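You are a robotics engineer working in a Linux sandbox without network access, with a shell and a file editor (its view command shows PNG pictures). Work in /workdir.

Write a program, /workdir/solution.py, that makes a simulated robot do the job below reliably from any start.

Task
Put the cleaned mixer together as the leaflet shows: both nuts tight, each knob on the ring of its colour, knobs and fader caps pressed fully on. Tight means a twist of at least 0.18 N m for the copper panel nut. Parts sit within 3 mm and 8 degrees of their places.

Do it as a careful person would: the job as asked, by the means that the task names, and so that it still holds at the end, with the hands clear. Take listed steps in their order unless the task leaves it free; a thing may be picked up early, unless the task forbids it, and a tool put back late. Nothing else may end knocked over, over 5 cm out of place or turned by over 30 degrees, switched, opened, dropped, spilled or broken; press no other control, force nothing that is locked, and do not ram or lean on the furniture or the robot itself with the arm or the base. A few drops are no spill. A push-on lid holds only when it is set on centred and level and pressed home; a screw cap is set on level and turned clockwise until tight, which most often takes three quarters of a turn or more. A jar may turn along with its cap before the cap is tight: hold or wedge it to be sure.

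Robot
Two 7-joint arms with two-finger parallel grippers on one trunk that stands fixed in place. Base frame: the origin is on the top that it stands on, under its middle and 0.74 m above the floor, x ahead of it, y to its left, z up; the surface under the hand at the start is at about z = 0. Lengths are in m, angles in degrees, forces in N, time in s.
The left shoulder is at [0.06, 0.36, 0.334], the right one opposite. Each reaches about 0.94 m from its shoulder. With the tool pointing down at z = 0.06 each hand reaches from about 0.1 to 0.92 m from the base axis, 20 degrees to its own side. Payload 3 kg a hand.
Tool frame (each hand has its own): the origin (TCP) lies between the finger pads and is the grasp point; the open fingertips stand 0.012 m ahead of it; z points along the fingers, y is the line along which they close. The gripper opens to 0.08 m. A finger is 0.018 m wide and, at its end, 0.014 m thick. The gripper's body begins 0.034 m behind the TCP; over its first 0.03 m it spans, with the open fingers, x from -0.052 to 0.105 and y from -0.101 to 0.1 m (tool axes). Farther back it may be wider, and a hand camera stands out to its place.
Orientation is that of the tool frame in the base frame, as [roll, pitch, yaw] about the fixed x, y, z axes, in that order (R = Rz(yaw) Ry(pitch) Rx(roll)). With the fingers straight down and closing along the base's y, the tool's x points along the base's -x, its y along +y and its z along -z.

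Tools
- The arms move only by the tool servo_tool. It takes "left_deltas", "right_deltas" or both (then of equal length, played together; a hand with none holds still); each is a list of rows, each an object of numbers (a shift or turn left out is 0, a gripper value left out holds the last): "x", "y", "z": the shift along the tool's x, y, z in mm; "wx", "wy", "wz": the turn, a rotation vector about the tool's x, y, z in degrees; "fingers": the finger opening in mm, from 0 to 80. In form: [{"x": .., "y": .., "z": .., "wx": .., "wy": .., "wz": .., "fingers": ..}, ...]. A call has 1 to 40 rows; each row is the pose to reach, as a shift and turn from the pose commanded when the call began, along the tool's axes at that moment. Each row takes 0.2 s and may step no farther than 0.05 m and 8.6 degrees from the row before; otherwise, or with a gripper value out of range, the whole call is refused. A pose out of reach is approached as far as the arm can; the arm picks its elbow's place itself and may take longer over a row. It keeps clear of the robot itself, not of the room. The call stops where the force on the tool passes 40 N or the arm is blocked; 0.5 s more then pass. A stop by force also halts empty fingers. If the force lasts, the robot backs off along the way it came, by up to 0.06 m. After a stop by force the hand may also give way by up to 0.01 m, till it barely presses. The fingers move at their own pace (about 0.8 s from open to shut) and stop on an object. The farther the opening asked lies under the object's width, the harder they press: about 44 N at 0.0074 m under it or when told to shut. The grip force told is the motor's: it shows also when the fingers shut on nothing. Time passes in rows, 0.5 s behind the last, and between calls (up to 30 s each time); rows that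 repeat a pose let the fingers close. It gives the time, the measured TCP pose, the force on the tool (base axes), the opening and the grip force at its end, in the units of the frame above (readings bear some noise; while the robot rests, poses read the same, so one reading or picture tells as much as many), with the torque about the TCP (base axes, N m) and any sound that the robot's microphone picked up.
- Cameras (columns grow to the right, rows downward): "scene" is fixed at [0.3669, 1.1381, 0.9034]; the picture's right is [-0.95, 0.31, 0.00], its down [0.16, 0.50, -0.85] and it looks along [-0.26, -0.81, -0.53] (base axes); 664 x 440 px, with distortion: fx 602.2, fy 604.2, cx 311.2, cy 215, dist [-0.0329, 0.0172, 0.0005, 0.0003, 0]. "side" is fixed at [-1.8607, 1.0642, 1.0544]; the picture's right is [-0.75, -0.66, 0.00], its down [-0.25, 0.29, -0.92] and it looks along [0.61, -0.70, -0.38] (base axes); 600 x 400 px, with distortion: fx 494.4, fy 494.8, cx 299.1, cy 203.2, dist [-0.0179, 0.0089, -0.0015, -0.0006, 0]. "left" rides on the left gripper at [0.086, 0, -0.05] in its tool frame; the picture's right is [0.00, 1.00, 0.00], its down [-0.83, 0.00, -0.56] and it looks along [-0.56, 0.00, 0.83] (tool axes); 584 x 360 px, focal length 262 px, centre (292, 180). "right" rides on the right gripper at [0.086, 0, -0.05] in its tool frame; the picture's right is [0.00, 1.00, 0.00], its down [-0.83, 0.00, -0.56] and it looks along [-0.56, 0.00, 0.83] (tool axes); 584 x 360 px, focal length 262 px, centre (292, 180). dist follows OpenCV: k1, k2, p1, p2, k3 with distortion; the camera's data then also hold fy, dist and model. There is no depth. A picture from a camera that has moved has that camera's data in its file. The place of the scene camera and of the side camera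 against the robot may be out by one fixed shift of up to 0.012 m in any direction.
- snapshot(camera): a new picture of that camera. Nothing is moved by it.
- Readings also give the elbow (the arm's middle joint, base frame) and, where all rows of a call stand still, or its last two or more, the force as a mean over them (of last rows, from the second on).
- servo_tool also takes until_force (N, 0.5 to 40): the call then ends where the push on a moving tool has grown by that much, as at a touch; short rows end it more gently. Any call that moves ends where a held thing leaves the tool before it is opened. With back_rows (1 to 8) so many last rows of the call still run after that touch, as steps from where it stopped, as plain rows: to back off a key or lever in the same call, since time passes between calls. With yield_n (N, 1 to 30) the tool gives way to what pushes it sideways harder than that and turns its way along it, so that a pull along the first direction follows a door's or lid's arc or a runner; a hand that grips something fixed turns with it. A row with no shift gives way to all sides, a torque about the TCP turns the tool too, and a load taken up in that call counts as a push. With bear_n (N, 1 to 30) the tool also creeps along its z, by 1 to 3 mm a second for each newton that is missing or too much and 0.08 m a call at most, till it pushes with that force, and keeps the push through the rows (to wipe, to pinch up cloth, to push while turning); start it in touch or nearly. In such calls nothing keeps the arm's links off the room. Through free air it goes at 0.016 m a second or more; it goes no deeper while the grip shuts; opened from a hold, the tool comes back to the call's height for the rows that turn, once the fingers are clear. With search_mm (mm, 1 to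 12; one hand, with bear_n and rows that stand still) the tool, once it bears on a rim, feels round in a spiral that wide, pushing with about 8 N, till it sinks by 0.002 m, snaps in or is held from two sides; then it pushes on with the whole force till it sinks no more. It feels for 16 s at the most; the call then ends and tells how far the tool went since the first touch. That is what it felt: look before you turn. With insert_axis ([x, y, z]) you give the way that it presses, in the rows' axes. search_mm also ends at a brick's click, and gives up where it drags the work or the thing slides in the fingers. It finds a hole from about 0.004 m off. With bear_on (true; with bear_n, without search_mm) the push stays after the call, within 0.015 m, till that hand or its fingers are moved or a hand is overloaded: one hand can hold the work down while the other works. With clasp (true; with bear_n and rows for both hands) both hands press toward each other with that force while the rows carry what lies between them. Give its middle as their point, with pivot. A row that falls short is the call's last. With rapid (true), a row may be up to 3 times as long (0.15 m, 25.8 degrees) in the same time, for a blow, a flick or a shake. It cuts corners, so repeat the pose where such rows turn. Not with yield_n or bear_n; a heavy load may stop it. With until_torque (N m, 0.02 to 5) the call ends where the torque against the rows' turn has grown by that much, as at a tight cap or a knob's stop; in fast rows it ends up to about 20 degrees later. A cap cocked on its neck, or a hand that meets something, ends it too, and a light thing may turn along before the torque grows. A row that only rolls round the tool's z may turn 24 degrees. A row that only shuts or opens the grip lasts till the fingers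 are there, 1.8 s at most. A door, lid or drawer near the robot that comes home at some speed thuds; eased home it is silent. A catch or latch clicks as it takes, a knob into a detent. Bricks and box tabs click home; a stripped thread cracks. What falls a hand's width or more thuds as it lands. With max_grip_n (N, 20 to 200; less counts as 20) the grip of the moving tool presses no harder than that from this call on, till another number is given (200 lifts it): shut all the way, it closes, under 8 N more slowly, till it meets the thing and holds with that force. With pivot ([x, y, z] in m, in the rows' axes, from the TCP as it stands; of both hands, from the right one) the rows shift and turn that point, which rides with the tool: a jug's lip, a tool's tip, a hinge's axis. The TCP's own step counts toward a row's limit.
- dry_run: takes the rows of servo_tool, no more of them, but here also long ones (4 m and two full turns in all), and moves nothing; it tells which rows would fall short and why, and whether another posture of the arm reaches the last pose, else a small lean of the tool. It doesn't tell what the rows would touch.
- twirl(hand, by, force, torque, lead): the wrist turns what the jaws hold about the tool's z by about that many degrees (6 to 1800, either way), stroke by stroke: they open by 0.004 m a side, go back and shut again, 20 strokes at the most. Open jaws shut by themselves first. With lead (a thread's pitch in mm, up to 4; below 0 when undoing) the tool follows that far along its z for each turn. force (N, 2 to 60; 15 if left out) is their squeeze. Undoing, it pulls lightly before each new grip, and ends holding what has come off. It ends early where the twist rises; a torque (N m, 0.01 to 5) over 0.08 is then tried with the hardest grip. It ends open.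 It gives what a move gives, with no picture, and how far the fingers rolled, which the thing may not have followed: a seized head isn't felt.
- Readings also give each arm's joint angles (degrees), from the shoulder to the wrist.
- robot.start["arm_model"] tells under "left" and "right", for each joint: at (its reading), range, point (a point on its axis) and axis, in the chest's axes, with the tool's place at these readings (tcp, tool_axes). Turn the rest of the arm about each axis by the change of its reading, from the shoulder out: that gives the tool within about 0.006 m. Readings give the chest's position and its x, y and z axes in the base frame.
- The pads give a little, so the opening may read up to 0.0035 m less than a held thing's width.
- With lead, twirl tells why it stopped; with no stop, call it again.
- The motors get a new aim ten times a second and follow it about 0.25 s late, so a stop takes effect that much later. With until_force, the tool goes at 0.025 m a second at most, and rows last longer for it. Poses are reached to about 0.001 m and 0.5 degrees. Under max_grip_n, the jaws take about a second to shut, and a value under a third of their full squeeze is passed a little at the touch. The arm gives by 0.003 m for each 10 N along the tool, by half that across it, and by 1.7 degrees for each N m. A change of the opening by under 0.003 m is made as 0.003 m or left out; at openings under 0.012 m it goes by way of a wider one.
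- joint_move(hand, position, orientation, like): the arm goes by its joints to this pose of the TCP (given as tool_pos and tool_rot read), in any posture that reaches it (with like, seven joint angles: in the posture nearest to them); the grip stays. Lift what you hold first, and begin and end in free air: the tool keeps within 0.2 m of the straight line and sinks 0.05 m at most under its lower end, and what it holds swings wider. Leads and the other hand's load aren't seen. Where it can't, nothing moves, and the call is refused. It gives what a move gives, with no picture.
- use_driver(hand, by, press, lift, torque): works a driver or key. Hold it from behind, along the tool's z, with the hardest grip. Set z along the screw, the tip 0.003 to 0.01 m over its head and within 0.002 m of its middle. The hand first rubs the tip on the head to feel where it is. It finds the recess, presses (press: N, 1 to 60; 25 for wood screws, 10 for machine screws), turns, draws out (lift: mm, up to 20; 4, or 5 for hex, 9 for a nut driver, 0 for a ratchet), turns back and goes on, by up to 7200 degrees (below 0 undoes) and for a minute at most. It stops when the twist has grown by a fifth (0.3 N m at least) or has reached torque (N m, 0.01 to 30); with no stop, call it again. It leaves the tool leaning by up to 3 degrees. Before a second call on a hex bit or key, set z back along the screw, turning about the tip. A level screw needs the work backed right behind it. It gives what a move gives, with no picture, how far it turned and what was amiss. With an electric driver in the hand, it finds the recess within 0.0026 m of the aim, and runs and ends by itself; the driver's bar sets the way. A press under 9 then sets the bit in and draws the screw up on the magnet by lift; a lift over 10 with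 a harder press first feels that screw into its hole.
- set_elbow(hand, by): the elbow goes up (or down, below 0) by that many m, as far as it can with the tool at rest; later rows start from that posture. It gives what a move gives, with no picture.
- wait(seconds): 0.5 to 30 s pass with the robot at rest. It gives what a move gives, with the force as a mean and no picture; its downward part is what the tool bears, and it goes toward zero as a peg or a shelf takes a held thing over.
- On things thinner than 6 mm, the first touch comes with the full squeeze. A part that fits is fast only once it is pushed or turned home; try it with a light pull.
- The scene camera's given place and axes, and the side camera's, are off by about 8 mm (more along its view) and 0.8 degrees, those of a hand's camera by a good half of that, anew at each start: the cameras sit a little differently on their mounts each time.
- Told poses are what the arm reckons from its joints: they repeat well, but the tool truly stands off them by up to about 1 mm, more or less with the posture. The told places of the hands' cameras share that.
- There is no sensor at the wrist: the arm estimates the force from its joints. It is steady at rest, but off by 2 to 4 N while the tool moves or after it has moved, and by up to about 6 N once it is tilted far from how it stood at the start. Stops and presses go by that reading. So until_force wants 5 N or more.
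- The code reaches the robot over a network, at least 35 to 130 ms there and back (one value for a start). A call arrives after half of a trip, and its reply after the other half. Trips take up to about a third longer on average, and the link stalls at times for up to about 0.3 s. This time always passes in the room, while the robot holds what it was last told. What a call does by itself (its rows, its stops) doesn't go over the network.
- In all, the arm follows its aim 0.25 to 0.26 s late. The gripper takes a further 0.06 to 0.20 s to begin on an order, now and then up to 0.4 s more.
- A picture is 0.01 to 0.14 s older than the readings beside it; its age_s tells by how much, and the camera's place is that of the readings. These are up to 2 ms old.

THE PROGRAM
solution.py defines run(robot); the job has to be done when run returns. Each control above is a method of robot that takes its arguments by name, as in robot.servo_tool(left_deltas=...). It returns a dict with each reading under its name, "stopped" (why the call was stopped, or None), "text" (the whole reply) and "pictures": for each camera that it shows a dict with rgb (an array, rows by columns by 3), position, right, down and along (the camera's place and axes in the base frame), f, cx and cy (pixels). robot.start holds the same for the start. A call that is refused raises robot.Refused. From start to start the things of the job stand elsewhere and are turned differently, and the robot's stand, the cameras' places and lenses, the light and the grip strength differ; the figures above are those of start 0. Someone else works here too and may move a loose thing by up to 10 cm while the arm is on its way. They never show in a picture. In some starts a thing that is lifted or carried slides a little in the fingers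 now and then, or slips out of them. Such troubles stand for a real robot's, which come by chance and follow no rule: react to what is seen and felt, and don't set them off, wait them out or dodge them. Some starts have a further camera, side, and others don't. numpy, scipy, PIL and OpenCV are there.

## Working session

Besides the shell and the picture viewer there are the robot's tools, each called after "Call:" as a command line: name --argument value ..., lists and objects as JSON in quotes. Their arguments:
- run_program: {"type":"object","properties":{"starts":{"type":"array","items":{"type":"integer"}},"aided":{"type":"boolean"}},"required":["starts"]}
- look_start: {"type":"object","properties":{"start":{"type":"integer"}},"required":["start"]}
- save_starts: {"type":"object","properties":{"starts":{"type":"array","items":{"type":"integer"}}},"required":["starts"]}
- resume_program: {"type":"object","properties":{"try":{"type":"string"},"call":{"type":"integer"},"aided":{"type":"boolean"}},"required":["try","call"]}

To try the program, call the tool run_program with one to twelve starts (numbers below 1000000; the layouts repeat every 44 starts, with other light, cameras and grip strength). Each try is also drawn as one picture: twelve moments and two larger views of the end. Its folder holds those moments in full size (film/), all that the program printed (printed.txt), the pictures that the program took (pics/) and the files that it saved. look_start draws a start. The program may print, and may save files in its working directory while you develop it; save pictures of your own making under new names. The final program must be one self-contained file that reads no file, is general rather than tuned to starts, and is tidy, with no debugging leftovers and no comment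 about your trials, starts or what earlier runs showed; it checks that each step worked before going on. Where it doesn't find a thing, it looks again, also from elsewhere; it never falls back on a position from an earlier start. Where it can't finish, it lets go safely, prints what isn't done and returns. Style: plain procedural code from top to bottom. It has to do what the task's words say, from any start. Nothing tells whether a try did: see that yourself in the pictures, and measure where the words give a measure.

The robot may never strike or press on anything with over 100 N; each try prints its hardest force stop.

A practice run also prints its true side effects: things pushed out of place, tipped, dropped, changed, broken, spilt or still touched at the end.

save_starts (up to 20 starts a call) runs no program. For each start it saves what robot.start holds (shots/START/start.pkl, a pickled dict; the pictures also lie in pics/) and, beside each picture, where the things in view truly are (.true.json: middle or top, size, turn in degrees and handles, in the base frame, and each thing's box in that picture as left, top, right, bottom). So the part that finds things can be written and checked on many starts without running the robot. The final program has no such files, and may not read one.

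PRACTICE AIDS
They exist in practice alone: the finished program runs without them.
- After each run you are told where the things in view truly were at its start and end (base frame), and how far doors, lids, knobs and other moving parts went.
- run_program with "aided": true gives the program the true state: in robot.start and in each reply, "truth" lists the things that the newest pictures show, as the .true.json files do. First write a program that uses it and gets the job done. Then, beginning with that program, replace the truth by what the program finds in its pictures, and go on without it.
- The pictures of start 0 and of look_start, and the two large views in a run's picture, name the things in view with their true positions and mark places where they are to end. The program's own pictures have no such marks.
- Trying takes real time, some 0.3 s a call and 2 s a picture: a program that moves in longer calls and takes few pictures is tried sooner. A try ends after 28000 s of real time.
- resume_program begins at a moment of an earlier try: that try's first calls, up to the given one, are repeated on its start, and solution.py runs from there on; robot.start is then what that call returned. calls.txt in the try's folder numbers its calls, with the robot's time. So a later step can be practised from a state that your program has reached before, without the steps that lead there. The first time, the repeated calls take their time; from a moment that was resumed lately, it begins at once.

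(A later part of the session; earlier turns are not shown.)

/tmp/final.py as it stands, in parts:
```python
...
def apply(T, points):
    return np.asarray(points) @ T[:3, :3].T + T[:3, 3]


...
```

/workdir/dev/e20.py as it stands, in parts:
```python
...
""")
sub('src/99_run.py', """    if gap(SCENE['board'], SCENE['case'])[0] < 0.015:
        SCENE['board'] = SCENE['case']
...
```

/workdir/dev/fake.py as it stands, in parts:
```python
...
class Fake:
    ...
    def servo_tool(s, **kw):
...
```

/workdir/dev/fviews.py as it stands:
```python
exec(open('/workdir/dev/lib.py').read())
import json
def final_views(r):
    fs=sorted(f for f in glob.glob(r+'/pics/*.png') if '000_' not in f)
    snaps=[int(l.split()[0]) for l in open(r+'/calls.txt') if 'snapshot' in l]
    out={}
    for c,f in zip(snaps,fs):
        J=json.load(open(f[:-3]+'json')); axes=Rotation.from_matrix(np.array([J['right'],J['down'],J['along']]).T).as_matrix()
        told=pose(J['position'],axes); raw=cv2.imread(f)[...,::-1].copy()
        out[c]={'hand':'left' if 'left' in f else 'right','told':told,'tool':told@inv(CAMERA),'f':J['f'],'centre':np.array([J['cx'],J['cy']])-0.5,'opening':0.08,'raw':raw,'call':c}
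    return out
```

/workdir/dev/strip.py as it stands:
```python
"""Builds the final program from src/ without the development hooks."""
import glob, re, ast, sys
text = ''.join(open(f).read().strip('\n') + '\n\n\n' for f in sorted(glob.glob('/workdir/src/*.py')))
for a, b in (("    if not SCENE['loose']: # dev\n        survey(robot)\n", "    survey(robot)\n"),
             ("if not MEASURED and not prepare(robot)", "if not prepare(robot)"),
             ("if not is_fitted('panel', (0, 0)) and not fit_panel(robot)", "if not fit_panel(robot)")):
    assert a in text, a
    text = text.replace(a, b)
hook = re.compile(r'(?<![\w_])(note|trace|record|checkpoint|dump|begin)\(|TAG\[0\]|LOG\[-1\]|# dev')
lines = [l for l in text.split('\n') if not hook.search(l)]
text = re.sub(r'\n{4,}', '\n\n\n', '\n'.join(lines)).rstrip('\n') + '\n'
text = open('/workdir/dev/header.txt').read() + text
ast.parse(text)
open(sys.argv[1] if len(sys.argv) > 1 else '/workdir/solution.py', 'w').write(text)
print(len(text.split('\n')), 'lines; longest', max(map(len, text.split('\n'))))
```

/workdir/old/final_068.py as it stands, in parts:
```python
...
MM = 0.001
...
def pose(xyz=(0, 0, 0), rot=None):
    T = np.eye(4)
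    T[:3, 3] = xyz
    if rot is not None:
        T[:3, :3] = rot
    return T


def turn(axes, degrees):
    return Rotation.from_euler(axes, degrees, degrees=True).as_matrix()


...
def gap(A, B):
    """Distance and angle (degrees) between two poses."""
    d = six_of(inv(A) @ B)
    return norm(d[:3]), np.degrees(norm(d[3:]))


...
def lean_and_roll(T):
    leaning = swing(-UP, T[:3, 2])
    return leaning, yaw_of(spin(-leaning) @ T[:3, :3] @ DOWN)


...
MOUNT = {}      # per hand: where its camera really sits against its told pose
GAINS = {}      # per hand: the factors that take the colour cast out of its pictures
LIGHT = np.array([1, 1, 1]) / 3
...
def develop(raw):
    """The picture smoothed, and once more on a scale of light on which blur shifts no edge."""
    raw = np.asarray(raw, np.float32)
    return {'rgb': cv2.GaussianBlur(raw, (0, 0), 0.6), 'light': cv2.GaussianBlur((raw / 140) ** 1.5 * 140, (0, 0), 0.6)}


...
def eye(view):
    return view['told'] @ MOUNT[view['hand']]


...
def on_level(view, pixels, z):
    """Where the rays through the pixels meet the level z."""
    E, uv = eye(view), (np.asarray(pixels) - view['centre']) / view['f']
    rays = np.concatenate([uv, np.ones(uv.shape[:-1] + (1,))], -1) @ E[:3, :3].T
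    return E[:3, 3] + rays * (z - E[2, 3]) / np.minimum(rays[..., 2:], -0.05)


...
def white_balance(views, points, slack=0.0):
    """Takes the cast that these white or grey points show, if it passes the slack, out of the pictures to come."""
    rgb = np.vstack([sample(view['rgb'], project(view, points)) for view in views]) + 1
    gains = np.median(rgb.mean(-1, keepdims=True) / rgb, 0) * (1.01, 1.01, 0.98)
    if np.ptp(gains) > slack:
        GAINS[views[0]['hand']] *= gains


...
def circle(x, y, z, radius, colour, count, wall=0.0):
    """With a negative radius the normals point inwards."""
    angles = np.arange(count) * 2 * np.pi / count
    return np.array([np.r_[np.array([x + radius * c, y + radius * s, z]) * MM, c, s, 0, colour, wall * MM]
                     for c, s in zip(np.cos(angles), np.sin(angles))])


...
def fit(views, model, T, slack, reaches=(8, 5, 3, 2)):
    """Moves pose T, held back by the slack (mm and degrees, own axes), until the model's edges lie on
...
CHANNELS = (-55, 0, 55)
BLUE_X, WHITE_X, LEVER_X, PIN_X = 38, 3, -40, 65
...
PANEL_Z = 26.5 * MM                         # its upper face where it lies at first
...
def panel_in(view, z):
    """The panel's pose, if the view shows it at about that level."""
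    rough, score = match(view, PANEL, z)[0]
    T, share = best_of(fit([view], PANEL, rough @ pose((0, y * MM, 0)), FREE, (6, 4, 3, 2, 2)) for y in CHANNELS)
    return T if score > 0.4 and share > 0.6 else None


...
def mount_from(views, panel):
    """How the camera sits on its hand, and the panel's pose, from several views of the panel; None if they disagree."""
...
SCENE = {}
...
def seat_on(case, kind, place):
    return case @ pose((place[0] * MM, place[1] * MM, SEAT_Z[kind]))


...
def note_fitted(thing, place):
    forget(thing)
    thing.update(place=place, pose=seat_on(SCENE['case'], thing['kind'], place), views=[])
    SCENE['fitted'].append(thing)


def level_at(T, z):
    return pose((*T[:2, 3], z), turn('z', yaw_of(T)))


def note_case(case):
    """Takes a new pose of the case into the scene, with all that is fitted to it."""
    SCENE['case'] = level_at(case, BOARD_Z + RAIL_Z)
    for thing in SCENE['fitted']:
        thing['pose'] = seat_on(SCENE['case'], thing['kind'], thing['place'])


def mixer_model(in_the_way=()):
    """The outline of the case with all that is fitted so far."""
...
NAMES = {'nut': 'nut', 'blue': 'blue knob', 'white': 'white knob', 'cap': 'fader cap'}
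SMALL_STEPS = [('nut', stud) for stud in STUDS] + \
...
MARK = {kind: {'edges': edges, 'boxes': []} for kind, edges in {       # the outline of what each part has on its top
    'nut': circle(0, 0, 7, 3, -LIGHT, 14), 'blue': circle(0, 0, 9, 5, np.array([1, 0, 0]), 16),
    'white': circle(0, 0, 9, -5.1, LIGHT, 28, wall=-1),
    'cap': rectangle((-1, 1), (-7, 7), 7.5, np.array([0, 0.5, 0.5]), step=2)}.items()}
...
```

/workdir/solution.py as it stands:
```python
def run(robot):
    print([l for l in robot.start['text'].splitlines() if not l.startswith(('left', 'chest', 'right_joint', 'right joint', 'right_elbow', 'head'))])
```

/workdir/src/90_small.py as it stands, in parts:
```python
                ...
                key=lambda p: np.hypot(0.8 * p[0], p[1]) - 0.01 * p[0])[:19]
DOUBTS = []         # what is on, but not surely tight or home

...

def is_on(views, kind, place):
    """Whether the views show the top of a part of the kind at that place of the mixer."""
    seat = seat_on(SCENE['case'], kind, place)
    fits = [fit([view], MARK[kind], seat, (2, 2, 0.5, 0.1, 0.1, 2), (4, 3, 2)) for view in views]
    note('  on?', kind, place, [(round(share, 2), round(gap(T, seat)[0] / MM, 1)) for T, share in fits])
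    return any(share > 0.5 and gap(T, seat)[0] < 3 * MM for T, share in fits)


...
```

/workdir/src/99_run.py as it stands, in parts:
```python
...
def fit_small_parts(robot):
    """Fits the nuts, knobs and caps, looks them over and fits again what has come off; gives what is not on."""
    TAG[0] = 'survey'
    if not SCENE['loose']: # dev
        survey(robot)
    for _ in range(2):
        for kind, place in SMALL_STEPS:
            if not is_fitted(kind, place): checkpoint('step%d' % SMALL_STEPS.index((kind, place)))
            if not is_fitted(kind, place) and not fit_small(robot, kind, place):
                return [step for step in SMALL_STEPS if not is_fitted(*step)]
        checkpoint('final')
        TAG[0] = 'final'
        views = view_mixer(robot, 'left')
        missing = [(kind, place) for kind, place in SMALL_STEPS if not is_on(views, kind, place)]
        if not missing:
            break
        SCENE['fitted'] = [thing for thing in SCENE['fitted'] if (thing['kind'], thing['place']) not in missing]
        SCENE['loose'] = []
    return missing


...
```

Call:
resume_program --try "068_start405" --call 236

```text
start 405: the program ran to its end; ended at 454 s after 0 calls; force stops 0; side effects: mx nut0 is still touched; picture: runs/074_start405/film.png
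truly, at the start (base frame, m): channel card middle [0.42, -0.17, 0.031], turned -90.0 degrees; channel card middle [0.42, -0.245, 0.031], turned 90.0 degrees; channel card middle [0.442, -0.41, 0.03], turned 4.0 degrees; mixer panel middle [0.41, 0.26, 0.04], turned -90.0 degrees; copper panel nut middle [0.245, -0.124, 0.019], turned -12.0 degrees; copper panel nut middle [0.268, 0.085, 0.019], turned -97.0 degrees; blue knob middle [0.278, 0.012, 0.021], turned 88.0 degrees; white knob middle [0.264, 0.179, 0.021], turned 98.0 degrees; fader cap middle [0.244, -0.018, 0.02], turned -65.0 degrees; blue knob middle [0.261, -0.308, 0.021], turned 38.0 degrees; white knob middle [0.244, 0.138, 0.021], turned -166.0 degrees; fader cap middle [0.179, -0.265, 0.008], turned -111.0 degrees; blue knob middle [0.275, 0.326, 0.021], turned 146.0 degrees; white knob middle [0.192, 0.068, 0.009], turned -177.0 degrees; fader cap middle [0.26, -0.379, 0.02], turned -60.0 degrees; mixer leaflet middle [0.64, 0.002, 0.133], turned -91.0 degrees
truly, at the end (base frame, m): channel card middle [0.415, 0.055, 0.049], turned -90.0 degrees; channel card middle [0.416, 0.0, 0.049], turned -90.0 degrees; channel card middle [0.414, -0.055, 0.049], turned -90.0 degrees; mixer panel middle [0.415, -0.001, 0.068], turned -90.0 degrees; copper panel nut middle [0.482, 0.091, 0.103], turned 123.0 degrees; copper panel nut middle [0.481, -0.092, 0.062], turned -141.0 degrees; blue knob middle [0.278, 0.012, 0.021], turned 88.0 degrees; white knob middle [0.264, 0.179, 0.021], turned 98.0 degrees; fader cap middle [0.244, -0.018, 0.02], turned -65.0 degrees; blue knob middle [0.261, -0.308, 0.021], turned 38.0 degrees; white knob middle [0.244, 0.138, 0.021], turned -166.0 degrees; fader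 cap middle [0.179, -0.265, 0.008], turned -111.0 degrees; blue knob middle [0.275, 0.326, 0.021], turned 146.0 degrees; white knob middle [0.192, 0.068, 0.009], turned -177.0 degrees; fader cap middle [0.26, -0.379, 0.02], turned -60.0 degrees; mixer case middle [0.415, 0.0, 0.037], turned -90.0 degrees
truly, parts that move: door lever turns from 0 (shut) to 40 (open) degrees: -0 at the start, -0 to -0 on the way, -0 at the end
['taken']
```

```bash
cd /workdir && sed -i "s/('left', 'chest', 'right_joint', 'right joint', 'right_elbow', 'head')/('right', 'chest', 'left_joint', 'left joint', 'left_elbow', 'head')/" solution.py; sed -n '236,315p' runs/068_start405/calls.txt | awk '{d=$2-p;p=$2; printf "%s:%.1f ",$1,d}'
```

```text
236:453.8 237:1.1 238:1.0 239:2.1 240:3.0 241:1.4 242:1.0 243:2.2 244:1.5 245:1.4 246:1.0 247:1.0 248:12.3 249:1.0 250:1.0 251:12.1 252:1.0 253:1.0 254:11.7 255:1.0 256:1.0 257:12.0 258:0.9 259:1.0 260:11.8 261:1.0 262:13.1 263:0.9 264:6.2 265:1.6 266:0.9 267:0.8 268:0.8 269:0.8 270:0.7 271:0.8 272:0.8 273:0.8 274:0.7 275:0.8 276:0.8 277:0.8 278:0.7 279:0.8 280:1.6 281:1.2 282:0.7 283:0.8 284:0.8 285:0.8 286:0.8 287:0.8 288:0.8 289:0.7 290:0.8 291:0.8 292:0.8 293:0.7 294:0.8 295:1.0 296:1.1 297:1.0 298:1.4 299:4.0 300:2.4 301:0.1 302:2.8 303:0.1 304:2.1 305:0.0 306:6.2 307:2.1 308:0.1 309:5.3 310:0.9 311:3.3 312:1.3 313:1.5 314:2.4 315:0.0 
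```

Call:
resume_program --try "068_start405" --call 261

```text
start 405: the program ran to its end; ended at 539 s after 0 calls; force stops 0; side effects: none; picture: runs/075_start405/film.png
truly, at the start (base frame, m): channel card middle [0.42, -0.17, 0.031], turned -90.0 degrees; channel card middle [0.42, -0.245, 0.031], turned 90.0 degrees; channel card middle [0.442, -0.41, 0.03], turned 4.0 degrees; mixer panel middle [0.41, 0.26, 0.04], turned -90.0 degrees; copper panel nut middle [0.245, -0.124, 0.019], turned -12.0 degrees; copper panel nut middle [0.268, 0.085, 0.019], turned -97.0 degrees; blue knob middle [0.278, 0.012, 0.021], turned 88.0 degrees; white knob middle [0.264, 0.179, 0.021], turned 98.0 degrees; fader cap middle [0.244, -0.018, 0.02], turned -65.0 degrees; blue knob middle [0.261, -0.308, 0.021], turned 38.0 degrees; white knob middle [0.244, 0.138, 0.021], turned -166.0 degrees; fader cap middle [0.179, -0.265, 0.008], turned -111.0 degrees; blue knob middle [0.275, 0.326, 0.021], turned 146.0 degrees; white knob middle [0.192, 0.068, 0.009], turned -177.0 degrees; fader cap middle [0.26, -0.379, 0.02], turned -60.0 degrees; mixer leaflet middle [0.64, 0.002, 0.133], turned -91.0 degrees
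truly, at the end (base frame, m): channel card middle [0.415, 0.055, 0.049], turned -90.0 degrees; channel card middle [0.416, 0.0, 0.049], turned -90.0 degrees; channel card middle [0.414, -0.055, 0.049], turned -90.0 degrees; mixer panel middle [0.415, -0.001, 0.068], turned -90.0 degrees; copper panel nut middle [0.482, 0.09, 0.062], turned 71.0 degrees; copper panel nut middle [0.481, -0.092, 0.062], turned -141.0 degrees; blue knob middle [0.278, 0.012, 0.021], turned 88.0 degrees; white knob middle [0.264, 0.179, 0.021], turned 98.0 degrees; fader cap middle [0.244, -0.018, 0.02], turned -65.0 degrees; blue knob middle [0.261, -0.308, 0.021], turned 38.0 degrees; white knob middle [0.244, 0.138, 0.021], turned -166.0 degrees; fader cap middle [0.179, -0.265, 0.008], turned -111.0 degrees; blue knob middle [0.275, 0.326, 0.021], turned 146.0 degrees; white knob middle [0.192, 0.068, 0.009], turned -177.0 degrees; fader cap middle [0.26, -0.379, 0.02], turned -60.0 degrees; mixer case middle [0.415, 0.0, 0.037], turned -90.0 degrees
['clock: 539.3', 'left_tool_pos: [0.4818, 0.0899, 0.0696]', 'left_tool_rot: [180.0, -0.1, 134.7]', 'left_ft_force: [0.2, 1.6, 1.5]', 'left_moment: [-0.01, 0.04, 0.09]', 'left_gripper_width: 0.0309', 'left_gripper_force: 0.0']
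```

Call:
resume_program --try "068_start405" --call 298

```text
start 405: the program ran to its end; ended at 590 s after 0 calls; force stops 0; side effects: none; picture: runs/076_start405/film.png
truly, at the start (base frame, m): channel card middle [0.42, -0.17, 0.031], turned -90.0 degrees; channel card middle [0.42, -0.245, 0.031], turned 90.0 degrees; channel card middle [0.442, -0.41, 0.03], turned 4.0 degrees; mixer panel middle [0.41, 0.26, 0.04], turned -90.0 degrees; copper panel nut middle [0.245, -0.124, 0.019], turned -12.0 degrees; copper panel nut middle [0.268, 0.085, 0.019], turned -97.0 degrees; blue knob middle [0.278, 0.012, 0.021], turned 88.0 degrees; white knob middle [0.264, 0.179, 0.021], turned 98.0 degrees; fader cap middle [0.244, -0.018, 0.02], turned -65.0 degrees; blue knob middle [0.261, -0.308, 0.021], turned 38.0 degrees; white knob middle [0.244, 0.138, 0.021], turned -166.0 degrees; fader cap middle [0.179, -0.265, 0.008], turned -111.0 degrees; blue knob middle [0.275, 0.326, 0.021], turned 146.0 degrees; white knob middle [0.192, 0.068, 0.009], turned -177.0 degrees; fader cap middle [0.26, -0.379, 0.02], turned -60.0 degrees; mixer leaflet middle [0.64, 0.002, 0.133], turned -91.0 degrees
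truly, at the end (base frame, m): channel card middle [0.415, 0.055, 0.049], turned -91.0 degrees; channel card middle [0.416, 0.0, 0.049], turned -90.0 degrees; channel card middle [0.411, -0.055, 0.049], turned -90.0 degrees; mixer panel middle [0.415, 0.0, 0.068], turned -90.0 degrees; copper panel nut middle [0.482, 0.09, 0.062], turned 107.0 degrees; copper panel nut middle [0.481, -0.092, 0.062], turned -140.0 degrees; blue knob middle [0.278, 0.012, 0.021], turned 88.0 degrees; white knob middle [0.264, 0.179, 0.021], turned 98.0 degrees; fader cap middle [0.244, -0.018, 0.02], turned -65.0 degrees; blue knob middle [0.261, -0.308, 0.021], turned 38.0 degrees; white knob middle [0.244, 0.138, 0.021], turned -166.0 degrees; fader cap middle [0.179, -0.265, 0.008], turned -111.0 degrees; blue knob middle [0.275, 0.326, 0.021], turned 146.0 degrees; white knob middle [0.192, 0.068, 0.009], turned -177.0 degrees; fader cap middle [0.26, -0.379, 0.02], turned -60.0 degrees; mixer case middle [0.416, 0.0, 0.037], turned -90.0 degrees
['clock: 589.5', 'left_tool_pos: [0.4822, 0.0896, 0.1143]', 'left_tool_rot: [180.0, 0.1, 122.9]', 'left_ft_force: [-0.6, 0.6, 1.4]', 'left_moment: [-0.02, 0.05, 0.12]', 'left_gripper_width: 0.0347', 'left_gripper_force: 0.0']
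```

Call:
resume_program --try "068_start405" --call 262

```text
start 405: the program ran to its end; ended at 552 s after 0 calls; force stops 0; side effects: none; picture: runs/077_start405/film.png
truly, at the start (base frame, m): channel card middle [0.42, -0.17, 0.031], turned -90.0 degrees; channel card middle [0.42, -0.245, 0.031], turned 90.0 degrees; channel card middle [0.442, -0.41, 0.03], turned 4.0 degrees; mixer panel middle [0.41, 0.26, 0.04], turned -90.0 degrees; copper panel nut middle [0.245, -0.124, 0.019], turned -12.0 degrees; copper panel nut middle [0.268, 0.085, 0.019], turned -97.0 degrees; blue knob middle [0.278, 0.012, 0.021], turned 88.0 degrees; white knob middle [0.264, 0.179, 0.021], turned 98.0 degrees; fader cap middle [0.244, -0.018, 0.02], turned -65.0 degrees; blue knob middle [0.261, -0.308, 0.021], turned 38.0 degrees; white knob middle [0.244, 0.138, 0.021], turned -166.0 degrees; fader cap middle [0.179, -0.265, 0.008], turned -111.0 degrees; blue knob middle [0.275, 0.326, 0.021], turned 146.0 degrees; white knob middle [0.192, 0.068, 0.009], turned -177.0 degrees; fader cap middle [0.26, -0.379, 0.02], turned -60.0 degrees; mixer leaflet middle [0.64, 0.002, 0.133], turned -91.0 degrees
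truly, at the end (base frame, m): channel card middle [0.415, 0.055, 0.049], turned -90.0 degrees; channel card middle [0.416, 0.0, 0.049], turned -90.0 degrees; channel card middle [0.414, -0.055, 0.049], turned -90.0 degrees; mixer panel middle [0.415, -0.001, 0.068], turned -90.0 degrees; copper panel nut middle [0.482, 0.09, 0.062], turned 108.0 degrees; copper panel nut middle [0.481, -0.092, 0.062], turned -141.0 degrees; blue knob middle [0.278, 0.012, 0.021], turned 88.0 degrees; white knob middle [0.264, 0.179, 0.021], turned 98.0 degrees; fader cap middle [0.244, -0.018, 0.02], turned -65.0 degrees; blue knob middle [0.261, -0.308, 0.021], turned 38.0 degrees; white knob middle [0.244, 0.138, 0.021], turned -166.0 degrees; fader cap middle [0.179, -0.265, 0.008], turned -111.0 degrees; blue knob middle [0.275, 0.326, 0.021], turned 146.0 degrees; white knob middle [0.192, 0.068, 0.009], turned -177.0 degrees; fader cap middle [0.26, -0.379, 0.02], turned -60.0 degrees; mixer case middle [0.415, 0.0, 0.037], turned -90.0 degrees
['clock: 552.4', 'left_tool_pos: [0.4816, 0.0903, 0.0694]', 'left_tool_rot: [-179.8, -0.3, 134.8]', 'left_ft_force: [-0.1, 1.1, 0.8]', 'left_moment: [0.04, 0.03, 0.05]', 'left_gripper_width: 0.0313', 'left_gripper_force: 0.0']
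```

Call:
resume_program --try "068_start405" --call 264

```text
start 405: the program ran to its end; ended at 560 s after 0 calls; force stops 0; side effects: none; picture: runs/078_start405/film.png
truly, at the start (base frame, m): channel card middle [0.42, -0.17, 0.031], turned -90.0 degrees; channel card middle [0.42, -0.245, 0.031], turned 90.0 degrees; channel card middle [0.442, -0.41, 0.03], turned 4.0 degrees; mixer panel middle [0.41, 0.26, 0.04], turned -90.0 degrees; copper panel nut middle [0.245, -0.124, 0.019], turned -12.0 degrees; copper panel nut middle [0.268, 0.085, 0.019], turned -97.0 degrees; blue knob middle [0.278, 0.012, 0.021], turned 88.0 degrees; white knob middle [0.264, 0.179, 0.021], turned 98.0 degrees; fader cap middle [0.244, -0.018, 0.02], turned -65.0 degrees; blue knob middle [0.261, -0.308, 0.021], turned 38.0 degrees; white knob middle [0.244, 0.138, 0.021], turned -166.0 degrees; fader cap middle [0.179, -0.265, 0.008], turned -111.0 degrees; blue knob middle [0.275, 0.326, 0.021], turned 146.0 degrees; white knob middle [0.192, 0.068, 0.009], turned -177.0 degrees; fader cap middle [0.26, -0.379, 0.02], turned -60.0 degrees; mixer leaflet middle [0.64, 0.002, 0.133], turned -91.0 degrees
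truly, at the end (base frame, m): channel card middle [0.415, 0.055, 0.049], turned -91.0 degrees; channel card middle [0.416, 0.0, 0.049], turned -90.0 degrees; channel card middle [0.411, -0.055, 0.049], turned -90.0 degrees; mixer panel middle [0.415, 0.0, 0.068], turned -90.0 degrees; copper panel nut middle [0.482, 0.09, 0.062], turned 107.0 degrees; copper panel nut middle [0.481, -0.092, 0.062], turned -140.0 degrees; blue knob middle [0.278, 0.012, 0.021], turned 88.0 degrees; white knob middle [0.264, 0.179, 0.021], turned 98.0 degrees; fader cap middle [0.244, -0.018, 0.02], turned -65.0 degrees; blue knob middle [0.261, -0.308, 0.021], turned 38.0 degrees; white knob middle [0.244, 0.138, 0.021], turned -166.0 degrees; fader cap middle [0.179, -0.265, 0.008], turned -111.0 degrees; blue knob middle [0.275, 0.326, 0.021], turned 146.0 degrees; white knob middle [0.192, 0.068, 0.009], turned -177.0 degrees; fader cap middle [0.26, -0.379, 0.02], turned -60.0 degrees; mixer case middle [0.415, -0.001, 0.037], turned -90.0 degrees
['clock: 559.5', 'left_tool_pos: [0.4819, 0.0898, 0.0695]', 'left_tool_rot: [180.0, 0.0, 134.6]', 'left_ft_force: [0.9, 0.1, 0.4]', 'left_moment: [-0.1, 0.16, 0.12]', 'left_gripper_width: 0.0313', 'left_gripper_force: 0.0']
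```

```bash
cd /workdir && cat > dev/slip.py <<'E'
import numpy as np
ROWS, N = 4, 20
def run(robot):
    last = [None]
    def tell(r, tag):
        s = robot.snapshot(camera='scene')
        T = [[round(c * 1000) for c in t['centre']] for t in s['truth'] if 'case' in t['name'] or t['name'] == 'mixer panel' or 'card' in t['name']]
        T.append([t['yaw'] for t in s['truth'] if 'nut' in t['name']])
        if T != last[0] or r['stopped']: print(tag, r['stopped'] or '', str(T).replace(', ', ' '))
        last[0] = T
    tell(robot.start, 'start')
    home = np.array(robot.start['left_tool_pos']); r = robot.start
    stroke = [{'wz': a} for a in np.linspace(0, -90, 5).tolist()[1:]] + [{'wz': a, 'fingers': 0} for a in np.linspace(-90, 0, ROWS + 1).tolist()] + [{'fingers': 31}]
    from scipy.spatial.transform import Rotation as R
    R0 = R.from_euler('xyz', robot.start['left_tool_rot'], degrees=True)
    for k in range(N):
        r = robot.servo_tool(left_deltas=stroke * 2, max_grip_n=32)
        tell(r, k)
        R1 = R.from_euler('xyz', r['left_tool_rot'], degrees=True)
        d = np.r_[R1.inv().apply(home - r['left_tool_pos']) * 1000, (R1.inv() * R0).as_rotvec(degrees=True)].tolist()
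        robot.servo_tool(left_deltas=[dict(zip(('x', 'y', 'z', 'wx', 'wy', 'wz'), d))] * 2)
E
cp dev/slip.py solution.py
```

```text
(no output)
```

Call:
resume_program --try "068_start405" --call 263 --aided true

```text
start 405: the program ran to its end; ended at 704 s after 61 calls; force stops 0; side effects: none; picture: runs/079_start405/film.png
truly, at the start (base frame, m): channel card middle [0.42, -0.17, 0.031], turned -90.0 degrees; channel card middle [0.42, -0.245, 0.031], turned 90.0 degrees; channel card middle [0.442, -0.41, 0.03], turned 4.0 degrees; mixer panel middle [0.41, 0.26, 0.04], turned -90.0 degrees; copper panel nut middle [0.245, -0.124, 0.019], turned -12.0 degrees; copper panel nut middle [0.268, 0.085, 0.019], turned -97.0 degrees; blue knob middle [0.278, 0.012, 0.021], turned 88.0 degrees; white knob middle [0.264, 0.179, 0.021], turned 98.0 degrees; fader cap middle [0.244, -0.018, 0.02], turned -65.0 degrees; blue knob middle [0.261, -0.308, 0.021], turned 38.0 degrees; white knob middle [0.244, 0.138, 0.021], turned -166.0 degrees; fader cap middle [0.179, -0.265, 0.008], turned -111.0 degrees; blue knob middle [0.275, 0.326, 0.021], turned 146.0 degrees; white knob middle [0.192, 0.068, 0.009], turned -177.0 degrees; fader cap middle [0.26, -0.379, 0.02], turned -60.0 degrees; mixer leaflet middle [0.64, 0.002, 0.133], turned -91.0 degrees
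truly, at the end (base frame, m): channel card middle [0.416, 0.055, 0.049], turned -91.0 degrees; channel card middle [0.416, 0.001, 0.049], turned -91.0 degrees; channel card middle [0.415, -0.054, 0.049], turned -90.0 degrees; mixer panel middle [0.416, 0.0, 0.068], turned -91.0 degrees; copper panel nut middle [0.483, 0.091, 0.062], turned 103.0 degrees; copper panel nut middle [0.481, -0.091, 0.062], turned -141.0 degrees; blue knob middle [0.278, 0.012, 0.021], turned 88.0 degrees; white knob middle [0.264, 0.179, 0.021], turned 98.0 degrees; fader cap middle [0.244, -0.018, 0.02], turned -65.0 degrees; blue knob middle [0.261, -0.308, 0.021], turned 38.0 degrees; white knob middle [0.244, 0.138, 0.021], turned -166.0 degrees; fader cap middle [0.179, -0.265, 0.008], turned -111.0 degrees; blue knob middle [0.275, 0.326, 0.021], turned 146.0 degrees; white knob middle [0.192, 0.068, 0.009], turned -177.0 degrees; fader cap middle [0.26, -0.379, 0.02], turned -60.0 degrees; mixer case middle [0.416, 0.0, 0.037], turned -91.0 degrees
start  [[415 55 49] [416 0 49] [414 -55 49] [415 -1 68] [415 0 37] [108.0 -141.0]]
0  [[415 55 49] [416 0 49] [414 -55 49] [415 -1 68] [415 0 37] [107.0 -141.0]]
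1  [[415 55 49] [416 0 49] [414 -55 49] [415 -1 68] [415 0 37] [106.0 -141.0]]
2  [[415 55 49] [416 0 49] [414 -55 49] [416 -1 68] [416 0 37] [106.0 -141.0]]
3  [[415 55 49] [416 1 49] [414 -55 49] [415 -1 68] [415 0 37] [106.0 -141.0]]
4  [[415 55 49] [416 1 49] [414 -55 49] [416 -1 68] [416 0 37] [105.0 -141.0]]
7  [[415 55 49] [416 1 49] [414 -55 49] [416 -1 68] [416 0 37] [104.0 -141.0]]
9  [[415 55 49] [416 1 49] [415 -55 49] [416 -1 68] [416 0 37] [104.0 -141.0]]
10  [[415 55 49] [416 1 49] [414 -55 49] [416 -1 68] [416 0 37] [104.0 -141.0]]
11  [[415 55 49] [416 1 49] [415 -54 49] [416 -1 68] [416 0 37] [104.0 -141.0]]
13  [[416 55 49] [416 1 49] [415 -54 49] [416 -1 68] [416 0 37] [104.0 -141.0]]
14  [[416 55 49] [416 1 49] [415 -54 49] [416 0 68] [416 0 37] [104.0 -141.0]]
15  [[416 55 49] [416 1 49] [415 -54 49] [416 -1 68] [416 0 37] [104.0 -141.0]]
16  [[416 55 49] [416 1 49] [415 -54 49] [416 0 68] [416 0 37] [104.0 -141.0]]
18  [[416 55 49] [416 1 49] [415 -54 49] [416 0 68] [416 0 37] [103.0 -141.0]]
```

```bash
cd /workdir && cat > dev/unjam.py <<'E'
def run(robot):
    def tell(r, tag):
        s = robot.snapshot(camera='scene')
        T = [[round(c * 1000) for c in t['centre']] + [t['yaw'], t['tilt']] for t in s['truth']
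             if 'case' in t['name'] or ('card' in t['name'] or 'blue' in t['name']) and -0.08 < t['centre'][1] < -0.03]
        print(tag, str([r['left_tool_pos'], r['left_ft_force'], r['stopped'] and 'STOP', T]).replace(', ', ' '))
    def go(**d):
        tell(robot.servo_tool(left_deltas=[{k: v * s for k, v in d.items()} for s in (.33, .66, 1, 1)]), d)
    robot.servo_tool(left_deltas=[{'fingers': 24}] * 2)
    robot.servo_tool(left_deltas=[{'z': -14}] * 3)
    tell(robot.servo_tool(left_deltas=[{'fingers': 0}] * 2), 'shut')
    for d in MOVES: go(**d)
E
(cat dev/unjam.py; echo "MOVES=[dict(z=-2.5),dict(x=-2),dict(x=-2),dict(x=-2),dict(z=2.5),dict(x=-2),dict(x=-2),dict(x=-2),dict(x=9)]") > solution.py
```

```text
(no output)
```

Call:
resume_program --try "068_start405" --call 324 --aided true

```text
start 405: the program ran to its end; ended at 657 s after 22 calls; force stops 0; side effects: mx blue0 is still touched; picture: runs/080_start405/film.png
truly, at the start (base frame, m): channel card middle [0.42, -0.17, 0.031], turned -90.0 degrees; channel card middle [0.42, -0.245, 0.031], turned 90.0 degrees; channel card middle [0.442, -0.41, 0.03], turned 4.0 degrees; mixer panel middle [0.41, 0.26, 0.04], turned -90.0 degrees; copper panel nut middle [0.245, -0.124, 0.019], turned -12.0 degrees; copper panel nut middle [0.268, 0.085, 0.019], turned -97.0 degrees; blue knob middle [0.278, 0.012, 0.021], turned 88.0 degrees; white knob middle [0.264, 0.179, 0.021], turned 98.0 degrees; fader cap middle [0.244, -0.018, 0.02], turned -65.0 degrees; blue knob middle [0.261, -0.308, 0.021], turned 38.0 degrees; white knob middle [0.244, 0.138, 0.021], turned -166.0 degrees; fader cap middle [0.179, -0.265, 0.008], turned -111.0 degrees; blue knob middle [0.275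, 0.326, 0.021], turned 146.0 degrees; white knob middle [0.192, 0.068, 0.009], turned -177.0 degrees; fader cap middle [0.26, -0.379, 0.02], turned -60.0 degrees; mixer leaflet middle [0.64, 0.002, 0.133], turned -91.0 degrees
truly, at the end (base frame, m): channel card middle [0.418, 0.053, 0.049], turned -88.0 degrees; channel card middle [0.42, -0.002, 0.049], turned -88.0 degrees; channel card middle [0.418, -0.057, 0.049], turned -88.0 degrees; mixer panel middle [0.419, -0.002, 0.068], turned -88.0 degrees; copper panel nut middle [0.483, 0.091, 0.062], turned 109.0 degrees; copper panel nut middle [0.489, -0.091, 0.062], turned -137.0 degrees; blue knob middle [0.456, -0.056, 0.065], turned 68.0 degrees; white knob middle [0.264, 0.179, 0.021], turned 98.0 degrees; fader cap middle [0.244, -0.018, 0.02], turned -65.0 degrees; blue knob middle [0.261, -0.308, 0.021], turned 38.0 degrees; white knob middle [0.244, 0.138, 0.021], turned -166.0 degrees; fader cap middle [0.179, -0.265, 0.008], turned -111.0 degrees; blue knob middle [0.275, 0.326, 0.021], turned 146.0 degrees; white knob middle [0.192, 0.068, 0.009], turned -177.0 degrees; fader cap middle [0.26, -0.379, 0.02], turned -60.0 degrees; mixer case middle [0.42, -0.002, 0.037], turned -88.0 degrees
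shut [[0.4504 -0.0554 0.0713] [-0.2 1.2 0.1] None [[411 -55 49 -90.0 0] [449 -55 65 67.0 0] [416 -1 37 -90.0 0]]]
{'z': -2.5} [[0.4504 -0.0554 0.0713] [1.7 -0.7 -7.8] None [[411 -55 49 -90.0 0] [449 -55 65 67.0 0] [416 -1 37 -90.0 0]]]
{'x': -2} [[0.4504 -0.0554 0.0713] [-4.8 0.5 -7.2] None [[411 -55 49 -90.0 0] [449 -55 65 67.0 0] [416 -1 37 -90.0 0]]]
{'x': -2} [[0.4514 -0.0553 0.0712] [-7.5 2.0 -6.9] None [[412 -55 49 -90.0 0] [450 -55 65 67.0 0] [416 -1 37 -90.0 0]]]
{'x': -2} [[0.4543 -0.0552 0.0711] [-7.0 2.5 -7.3] None [[415 -56 49 -89.0 0] [453 -55 65 67.0 0] [418 -1 37 -89.0 0]]]
{'z': 2.5} [[0.4543 -0.0552 0.0711] [-7.9 4.4 -0.2] None [[415 -56 49 -89.0 0] [453 -55 65 67.0 0] [418 -1 37 -89.0 0]]]
{'x': -2} [[0.4544 -0.0552 0.0711] [-13.2 5.9 0.9] None [[415 -56 49 -89.0 0] [453 -55 65 67.0 1] [418 -1 37 -89.0 0]]]
{'x': -2} [[0.4569 -0.0556 0.0708] [-13.6 5.2 0.7] None [[417 -57 49 -88.0 0] [455 -55 65 67.0 1] [419 -2 37 -89.0 0]]]
{'x': -2} [[0.4596 -0.0559 0.071] [-9.6 4.5 0.5] None [[420 -58 49 -87.0 0] [458 -56 65 68.0 1] [421 -3 37 -88.0 0]]]
{'x': 9} [[0.4573 -0.0556 0.071] [6.6 -2.2 0.8] None [[418 -57 49 -88.0 0] [456 -56 65 68.0 0] [420 -2 37 -88.0 0]]]
```

```bash
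cd /workdir && cp old/final_068.py solution.py && cat > dev/closing.py <<'E'
exec(open('/workdir/dev/fviews.py').read())
import sys
note=lambda *a:None
for run in sorted(sum((glob.glob('runs/%s_*'%p) for p in sys.argv[1:]),[])):
    V=final_views(run); MOUNT.update(left=np.eye(4),right=np.eye(4)); GAINS.update(left=np.ones(3),right=np.ones(3))
    SCENE.clear(); SCENE.update(cards=[],loose=[],fitted=[],ghosts=[])
    D=lambda v: dict(v,**develop(v['raw']*GAINS[v['hand']]))
    L=[v for v in V.values() if v['hand']=='left']
    try:
        cal=[D(v) for v in L[2:6]]
        MOUNT['left'],P=mount_from(cal,level_at(panel_in(cal[0],PANEL_Z),PANEL_Z))
    except Exception as e: print(run,'no calibration'); continue
    white_balance(cal,apply(P,np.vstack([circle(WHITE_X, y, 0, 9, LIGHT, 8)[:, :3] for y in CHANNELS])))
    views=[D(v) for v in L[-2:]]
    yaw=lean_and_roll(views[0]['tool'])[1]; v=dict(views[0]); M=MOUNT['left']; MOUNT['left']=np.eye(4); c=on_level(v,v['centre'],0.06); MOUNT['left']=M
    note_case(pose(c,turn('z',yaw))@pose((-0.03,0,0)))
    for y in CHANNELS: note_fitted({'kind':'card'},(0,y))
    note_fitted({'kind':'panel'},(0,0))
    for k,p in SMALL_STEPS: note_fitted({'kind':k},p)
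    case,s=fit(views,mixer_model(),SCENE['case'],(8,8,1,.3,.3,3)); note_case(case)
    offs=[]
    for k,p in SMALL_STEPS:
        seat=seat_on(SCENE['case'],k,p); fits=[fit([v],MARK[k],seat,(2,2,.5,.1,.1,2),(4,3,2)) for v in views]
        offs.append(min([gap(T,seat)[0]*1000 for T,sh in fits if sh>0.5],default=9.9))
    calls=[l.split()[3] for l in open(run+'/calls.txt')]
    print(run[5:],'%.2f'%s,' '.join('%.1f'%o for o in offs),'max %.1f'%max(offs),'waits',calls.count('wait'),flush=True)
E
python3 dev/closing.py 055 056 068 051 057
```

```text
051_start106 0.95 0.6 0.5 0.1 0.3 0.9 0.3 0.2 0.6 0.2 0.4 0.6 max 0.9 waits 0
051_start157 0.95 0.7 0.1 0.8 0.6 0.7 1.0 0.5 0.5 1.3 0.3 0.4 max 1.3 waits 1
051_start159 0.97 0.9 0.8 0.1 0.6 0.1 0.2 0.5 0.4 0.4 0.3 0.3 max 0.9 waits 1
051_start200 0.86 0.8 0.3 0.3 0.7 0.4 0.4 0.7 0.2 0.3 0.1 0.3 max 0.8 waits 0
051_start231 0.93 0.4 0.2 0.3 1.0 0.5 0.1 0.9 0.6 0.3 0.8 0.5 max 1.0 waits 0
051_start237 0.93 1.2 0.6 1.1 0.4 0.9 1.4 0.4 1.0 1.1 0.2 1.0 max 1.4 waits 7
051_start267 0.98 1.1 0.5 0.9 0.4 0.9 0.8 0.3 1.2 0.2 0.1 1.0 max 1.2 waits 2
051_start273 0.95 0.8 1.1 1.2 0.3 0.4 1.0 0.3 0.6 1.1 0.3 0.4 max 1.2 waits 1
051_start283 0.97 0.8 0.9 0.7 0.2 0.5 0.2 1.1 0.9 0.3 0.8 0.0 max 1.1 waits 0
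051_start332 0.97 0.7 0.5 0.4 0.5 0.4 0.1 0.1 0.7 0.4 0.4 0.5 max 0.7 waits 0
051_start353 0.96 0.8 0.7 0.5 0.3 0.3 0.0 0.4 0.3 0.3 0.4 0.5 max 0.8 waits 1
051_start378 0.97 0.4 0.4 0.2 0.7 0.3 0.4 0.4 0.8 0.2 0.7 0.4 max 0.8 waits 0
055_start30 0.95 0.4 0.7 0.4 0.3 0.2 0.5 0.5 0.4 0.5 0.2 0.2 max 0.7 waits 2
055_start31 0.95 0.6 0.5 0.3 0.5 0.9 0.7 0.7 0.6 0.2 0.1 1.2 max 1.2 waits 0
055_start32 0.94 0.2 0.8 0.2 0.2 0.2 0.7 0.4 0.2 0.8 0.3 0.2 max 0.8 waits 0
055_start33 0.95 0.6 1.0 0.2 0.2 0.1 0.3 0.5 0.6 0.1 0.1 0.4 max 1.0 waits 0
055_start34 0.95 0.6 0.2 0.8 0.2 0.6 0.6 0.0 0.4 0.7 0.3 0.3 max 0.8 waits 3
055_start35 0.96 0.7 0.4 0.1 0.1 0.3 0.5 0.3 0.2 0.7 0.2 0.1 max 0.7 waits 0
055_start36 0.93 0.8 0.1 1.0 0.4 0.7 1.3 0.1 0.7 1.2 0.4 0.7 max 1.3 waits 0
055_start37 0.95 0.4 0.6 0.1 0.8 0.3 0.2 0.6 0.4 0.1 0.6 0.3 max 0.8 waits 0
055_start38 0.95 0.8 0.4 1.4 0.4 0.3 1.4 0.6 0.4 1.5 0.5 0.3 max 1.5 waits 4
055_start39 0.96 0.4 0.6 0.8 0.5 0.7 0.5 0.6 0.8 0.2 0.1 0.7 max 0.8 waits 0
055_start40 0.96 0.7 0.9 0.3 0.3 0.2 0.2 0.4 0.2 0.2 0.4 0.5 max 0.9 waits 0
055_start41 0.92 0.5 0.3 0.7 0.4 0.3 0.9 0.6 0.3 1.0 0.1 0.4 max 1.0 waits 0
056_start42 0.96 1.0 0.9 1.1 0.8 0.4 1.1 0.8 0.4 0.9 0.4 0.1 max 1.1 waits 0
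056_start43 0.95 0.4 0.7 0.5 1.2 0.3 0.6 0.9 0.3 0.7 0.7 0.5 max 1.2 waits 0
057_start30 0.95 0.6 0.8 0.6 0.2 0.2 0.6 0.3 0.2 0.7 0.1 0.5 max 0.8 waits 1
057_start31 0.97 0.4 0.3 0.9 0.8 0.3 1.3 0.5 0.5 1.3 0.6 0.2 max 1.3 waits 1
057_start34 0.92 0.8 0.4 0.2 0.4 0.9 0.4 0.4 1.2 0.4 0.4 1.2 max 1.2 waits 1
057_start38 0.97 0.9 0.1 0.2 0.2 0.1 0.4 0.3 0.4 0.4 0.2 0.2 max 0.9 waits 1
057_start400 0.96 0.5 0.2 0.6 0.5 0.7 0.7 0.4 0.4 0.5 0.2 0.4 max 0.7 waits 0
057_start401 0.95 0.7 0.6 1.5 0.1 0.6 1.5 0.2 0.2 1.5 0.1 0.2 max 1.5 waits 0
057_start402 0.96 0.6 0.7 1.0 1.1 0.5 0.6 1.2 0.4 0.4 0.4 0.3 max 1.2 waits 0
057_start403 0.94 0.9 0.5 1.0 0.2 0.1 1.2 0.4 0.4 0.8 0.3 0.2 max 1.2 waits 3
068_start404 0.95 0.6 0.6 0.1 0.5 0.2 0.3 0.3 0.3 0.6 0.4 0.3 max 0.6 waits 0
068_start405 0.97 1.5 1.3 2.7 1.7 0.6 2.5 1.6 0.4 2.5 1.4 0.4 max 2.7 waits 0
068_start406 0.96 1.1 0.2 0.9 0.9 0.1 1.6 0.7 0.6 1.7 0.5 0.1 max 1.7 waits 0
068_start407 0.96 0.2 0.5 0.7 0.5 0.4 0.6 0.4 0.5 0.9 0.3 0.3 max 0.9 waits 0
068_start408 0.97 0.4 0.7 0.5 0.5 0.6 0.8 0.8 0.4 0.8 0.4 0.8 max 0.8 waits 2
068_start409 0.96 0.4 0.7 0.6 0.4 0.2 0.3 0.4 0.3 0.5 0.4 0.2 max 0.7 waits 0
068_start410 0.95 0.7 0.2 0.7 1.2 0.3 1.2 1.2 0.6 0.3 0.7 0.0 max 1.2 waits 0
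068_start411 0.95 1.3 0.4 0.8 1.1 0.2 1.3 1.3 0.2 0.3 0.8 0.2 max 1.3 waits 1
068_start412 0.97 0.2 0.6 0.2 0.3 1.1 0.3 0.2 1.2 0.3 0.5 1.0 max 1.2 waits 0
068_start413 0.97 0.1 0.7 0.3 0.2 0.2 0.4 0.3 0.4 0.7 0.2 0.3 max 0.7 waits 0
068_start414 0.92 1.4 0.6 0.6 0.5 0.1 0.9 0.6 0.4 0.6 0.3 0.3 max 1.4 waits 0
068_start415 0.94 0.3 0.5 0.4 0.4 0.4 0.7 0.4 0.2 0.8 0.1 0.3 max 0.8 waits 0
```

```bash
cd /workdir && python3 - <<'E'
s=open('src/90_small.py').read()
for old,new in (("def is_on(views, kind, place):","def is_on(views, kind, place, within=3 * MM):"),
 ("gap(T, seat)[0] < 3 * MM for T, share in fits)","gap(T, seat)[0] < within for T, share in fits)"),
 ("DOUBTS = []         # what is on, but not surely tight or home","CENTRED = 2.2 * MM  # the 3 mm allowed, less the panel's own play\nDOUBTS = []         # what is on, but not surely tight, home or centred")):
    assert s.count(old)==1,old; s=s.replace(old,new)
open('src/90_small.py','w').write(s)
s=open('src/99_run.py').read()
old="""        if not missing:
            break
"""
new="""        if not missing:
            DOUBTS.extend(f'the {NAMES[kind]} at {place} mm stands off-centre'
                          for kind, place in SMALL_STEPS if not is_on(views, kind, place, CENTRED))
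            break
"""
assert s.count(old)==1; open('src/99_run.py','w').write(s.replace(old,new))
E
python3 dev/strip.py; python3 dev/lint.py solution.py; diff old/final_068.py solution.py; cp solution.py old/final_081.py; md5sum solution.py
```

```text
1963 lines; longest 120
unused globals []
1698c1698,1699
< DOUBTS = []         # what is on, but not surely tight or home
---
> CENTRED = 2.2 * MM  # the 3 mm allowed, less the panel's own play
> DOUBTS = []         # what is on, but not surely tight, home or centred
1767c1768
< def is_on(views, kind, place):
---
> def is_on(views, kind, place, within=3 * MM):
1771c1772
<     return any(share > 0.5 and gap(T, seat)[0] < 3 * MM for T, share in fits)
---
>     return any(share > 0.5 and gap(T, seat)[0] < within for T, share in fits)
1918a1920,1921
>             DOUBTS.extend(f'the {NAMES[kind]} at {place} mm stands off-centre'
>                           for kind, place in SMALL_STEPS if not is_on(views, kind, place, CENTRED))
4c35b892e87669c8139d1e9e6d91c248  solution.py
```

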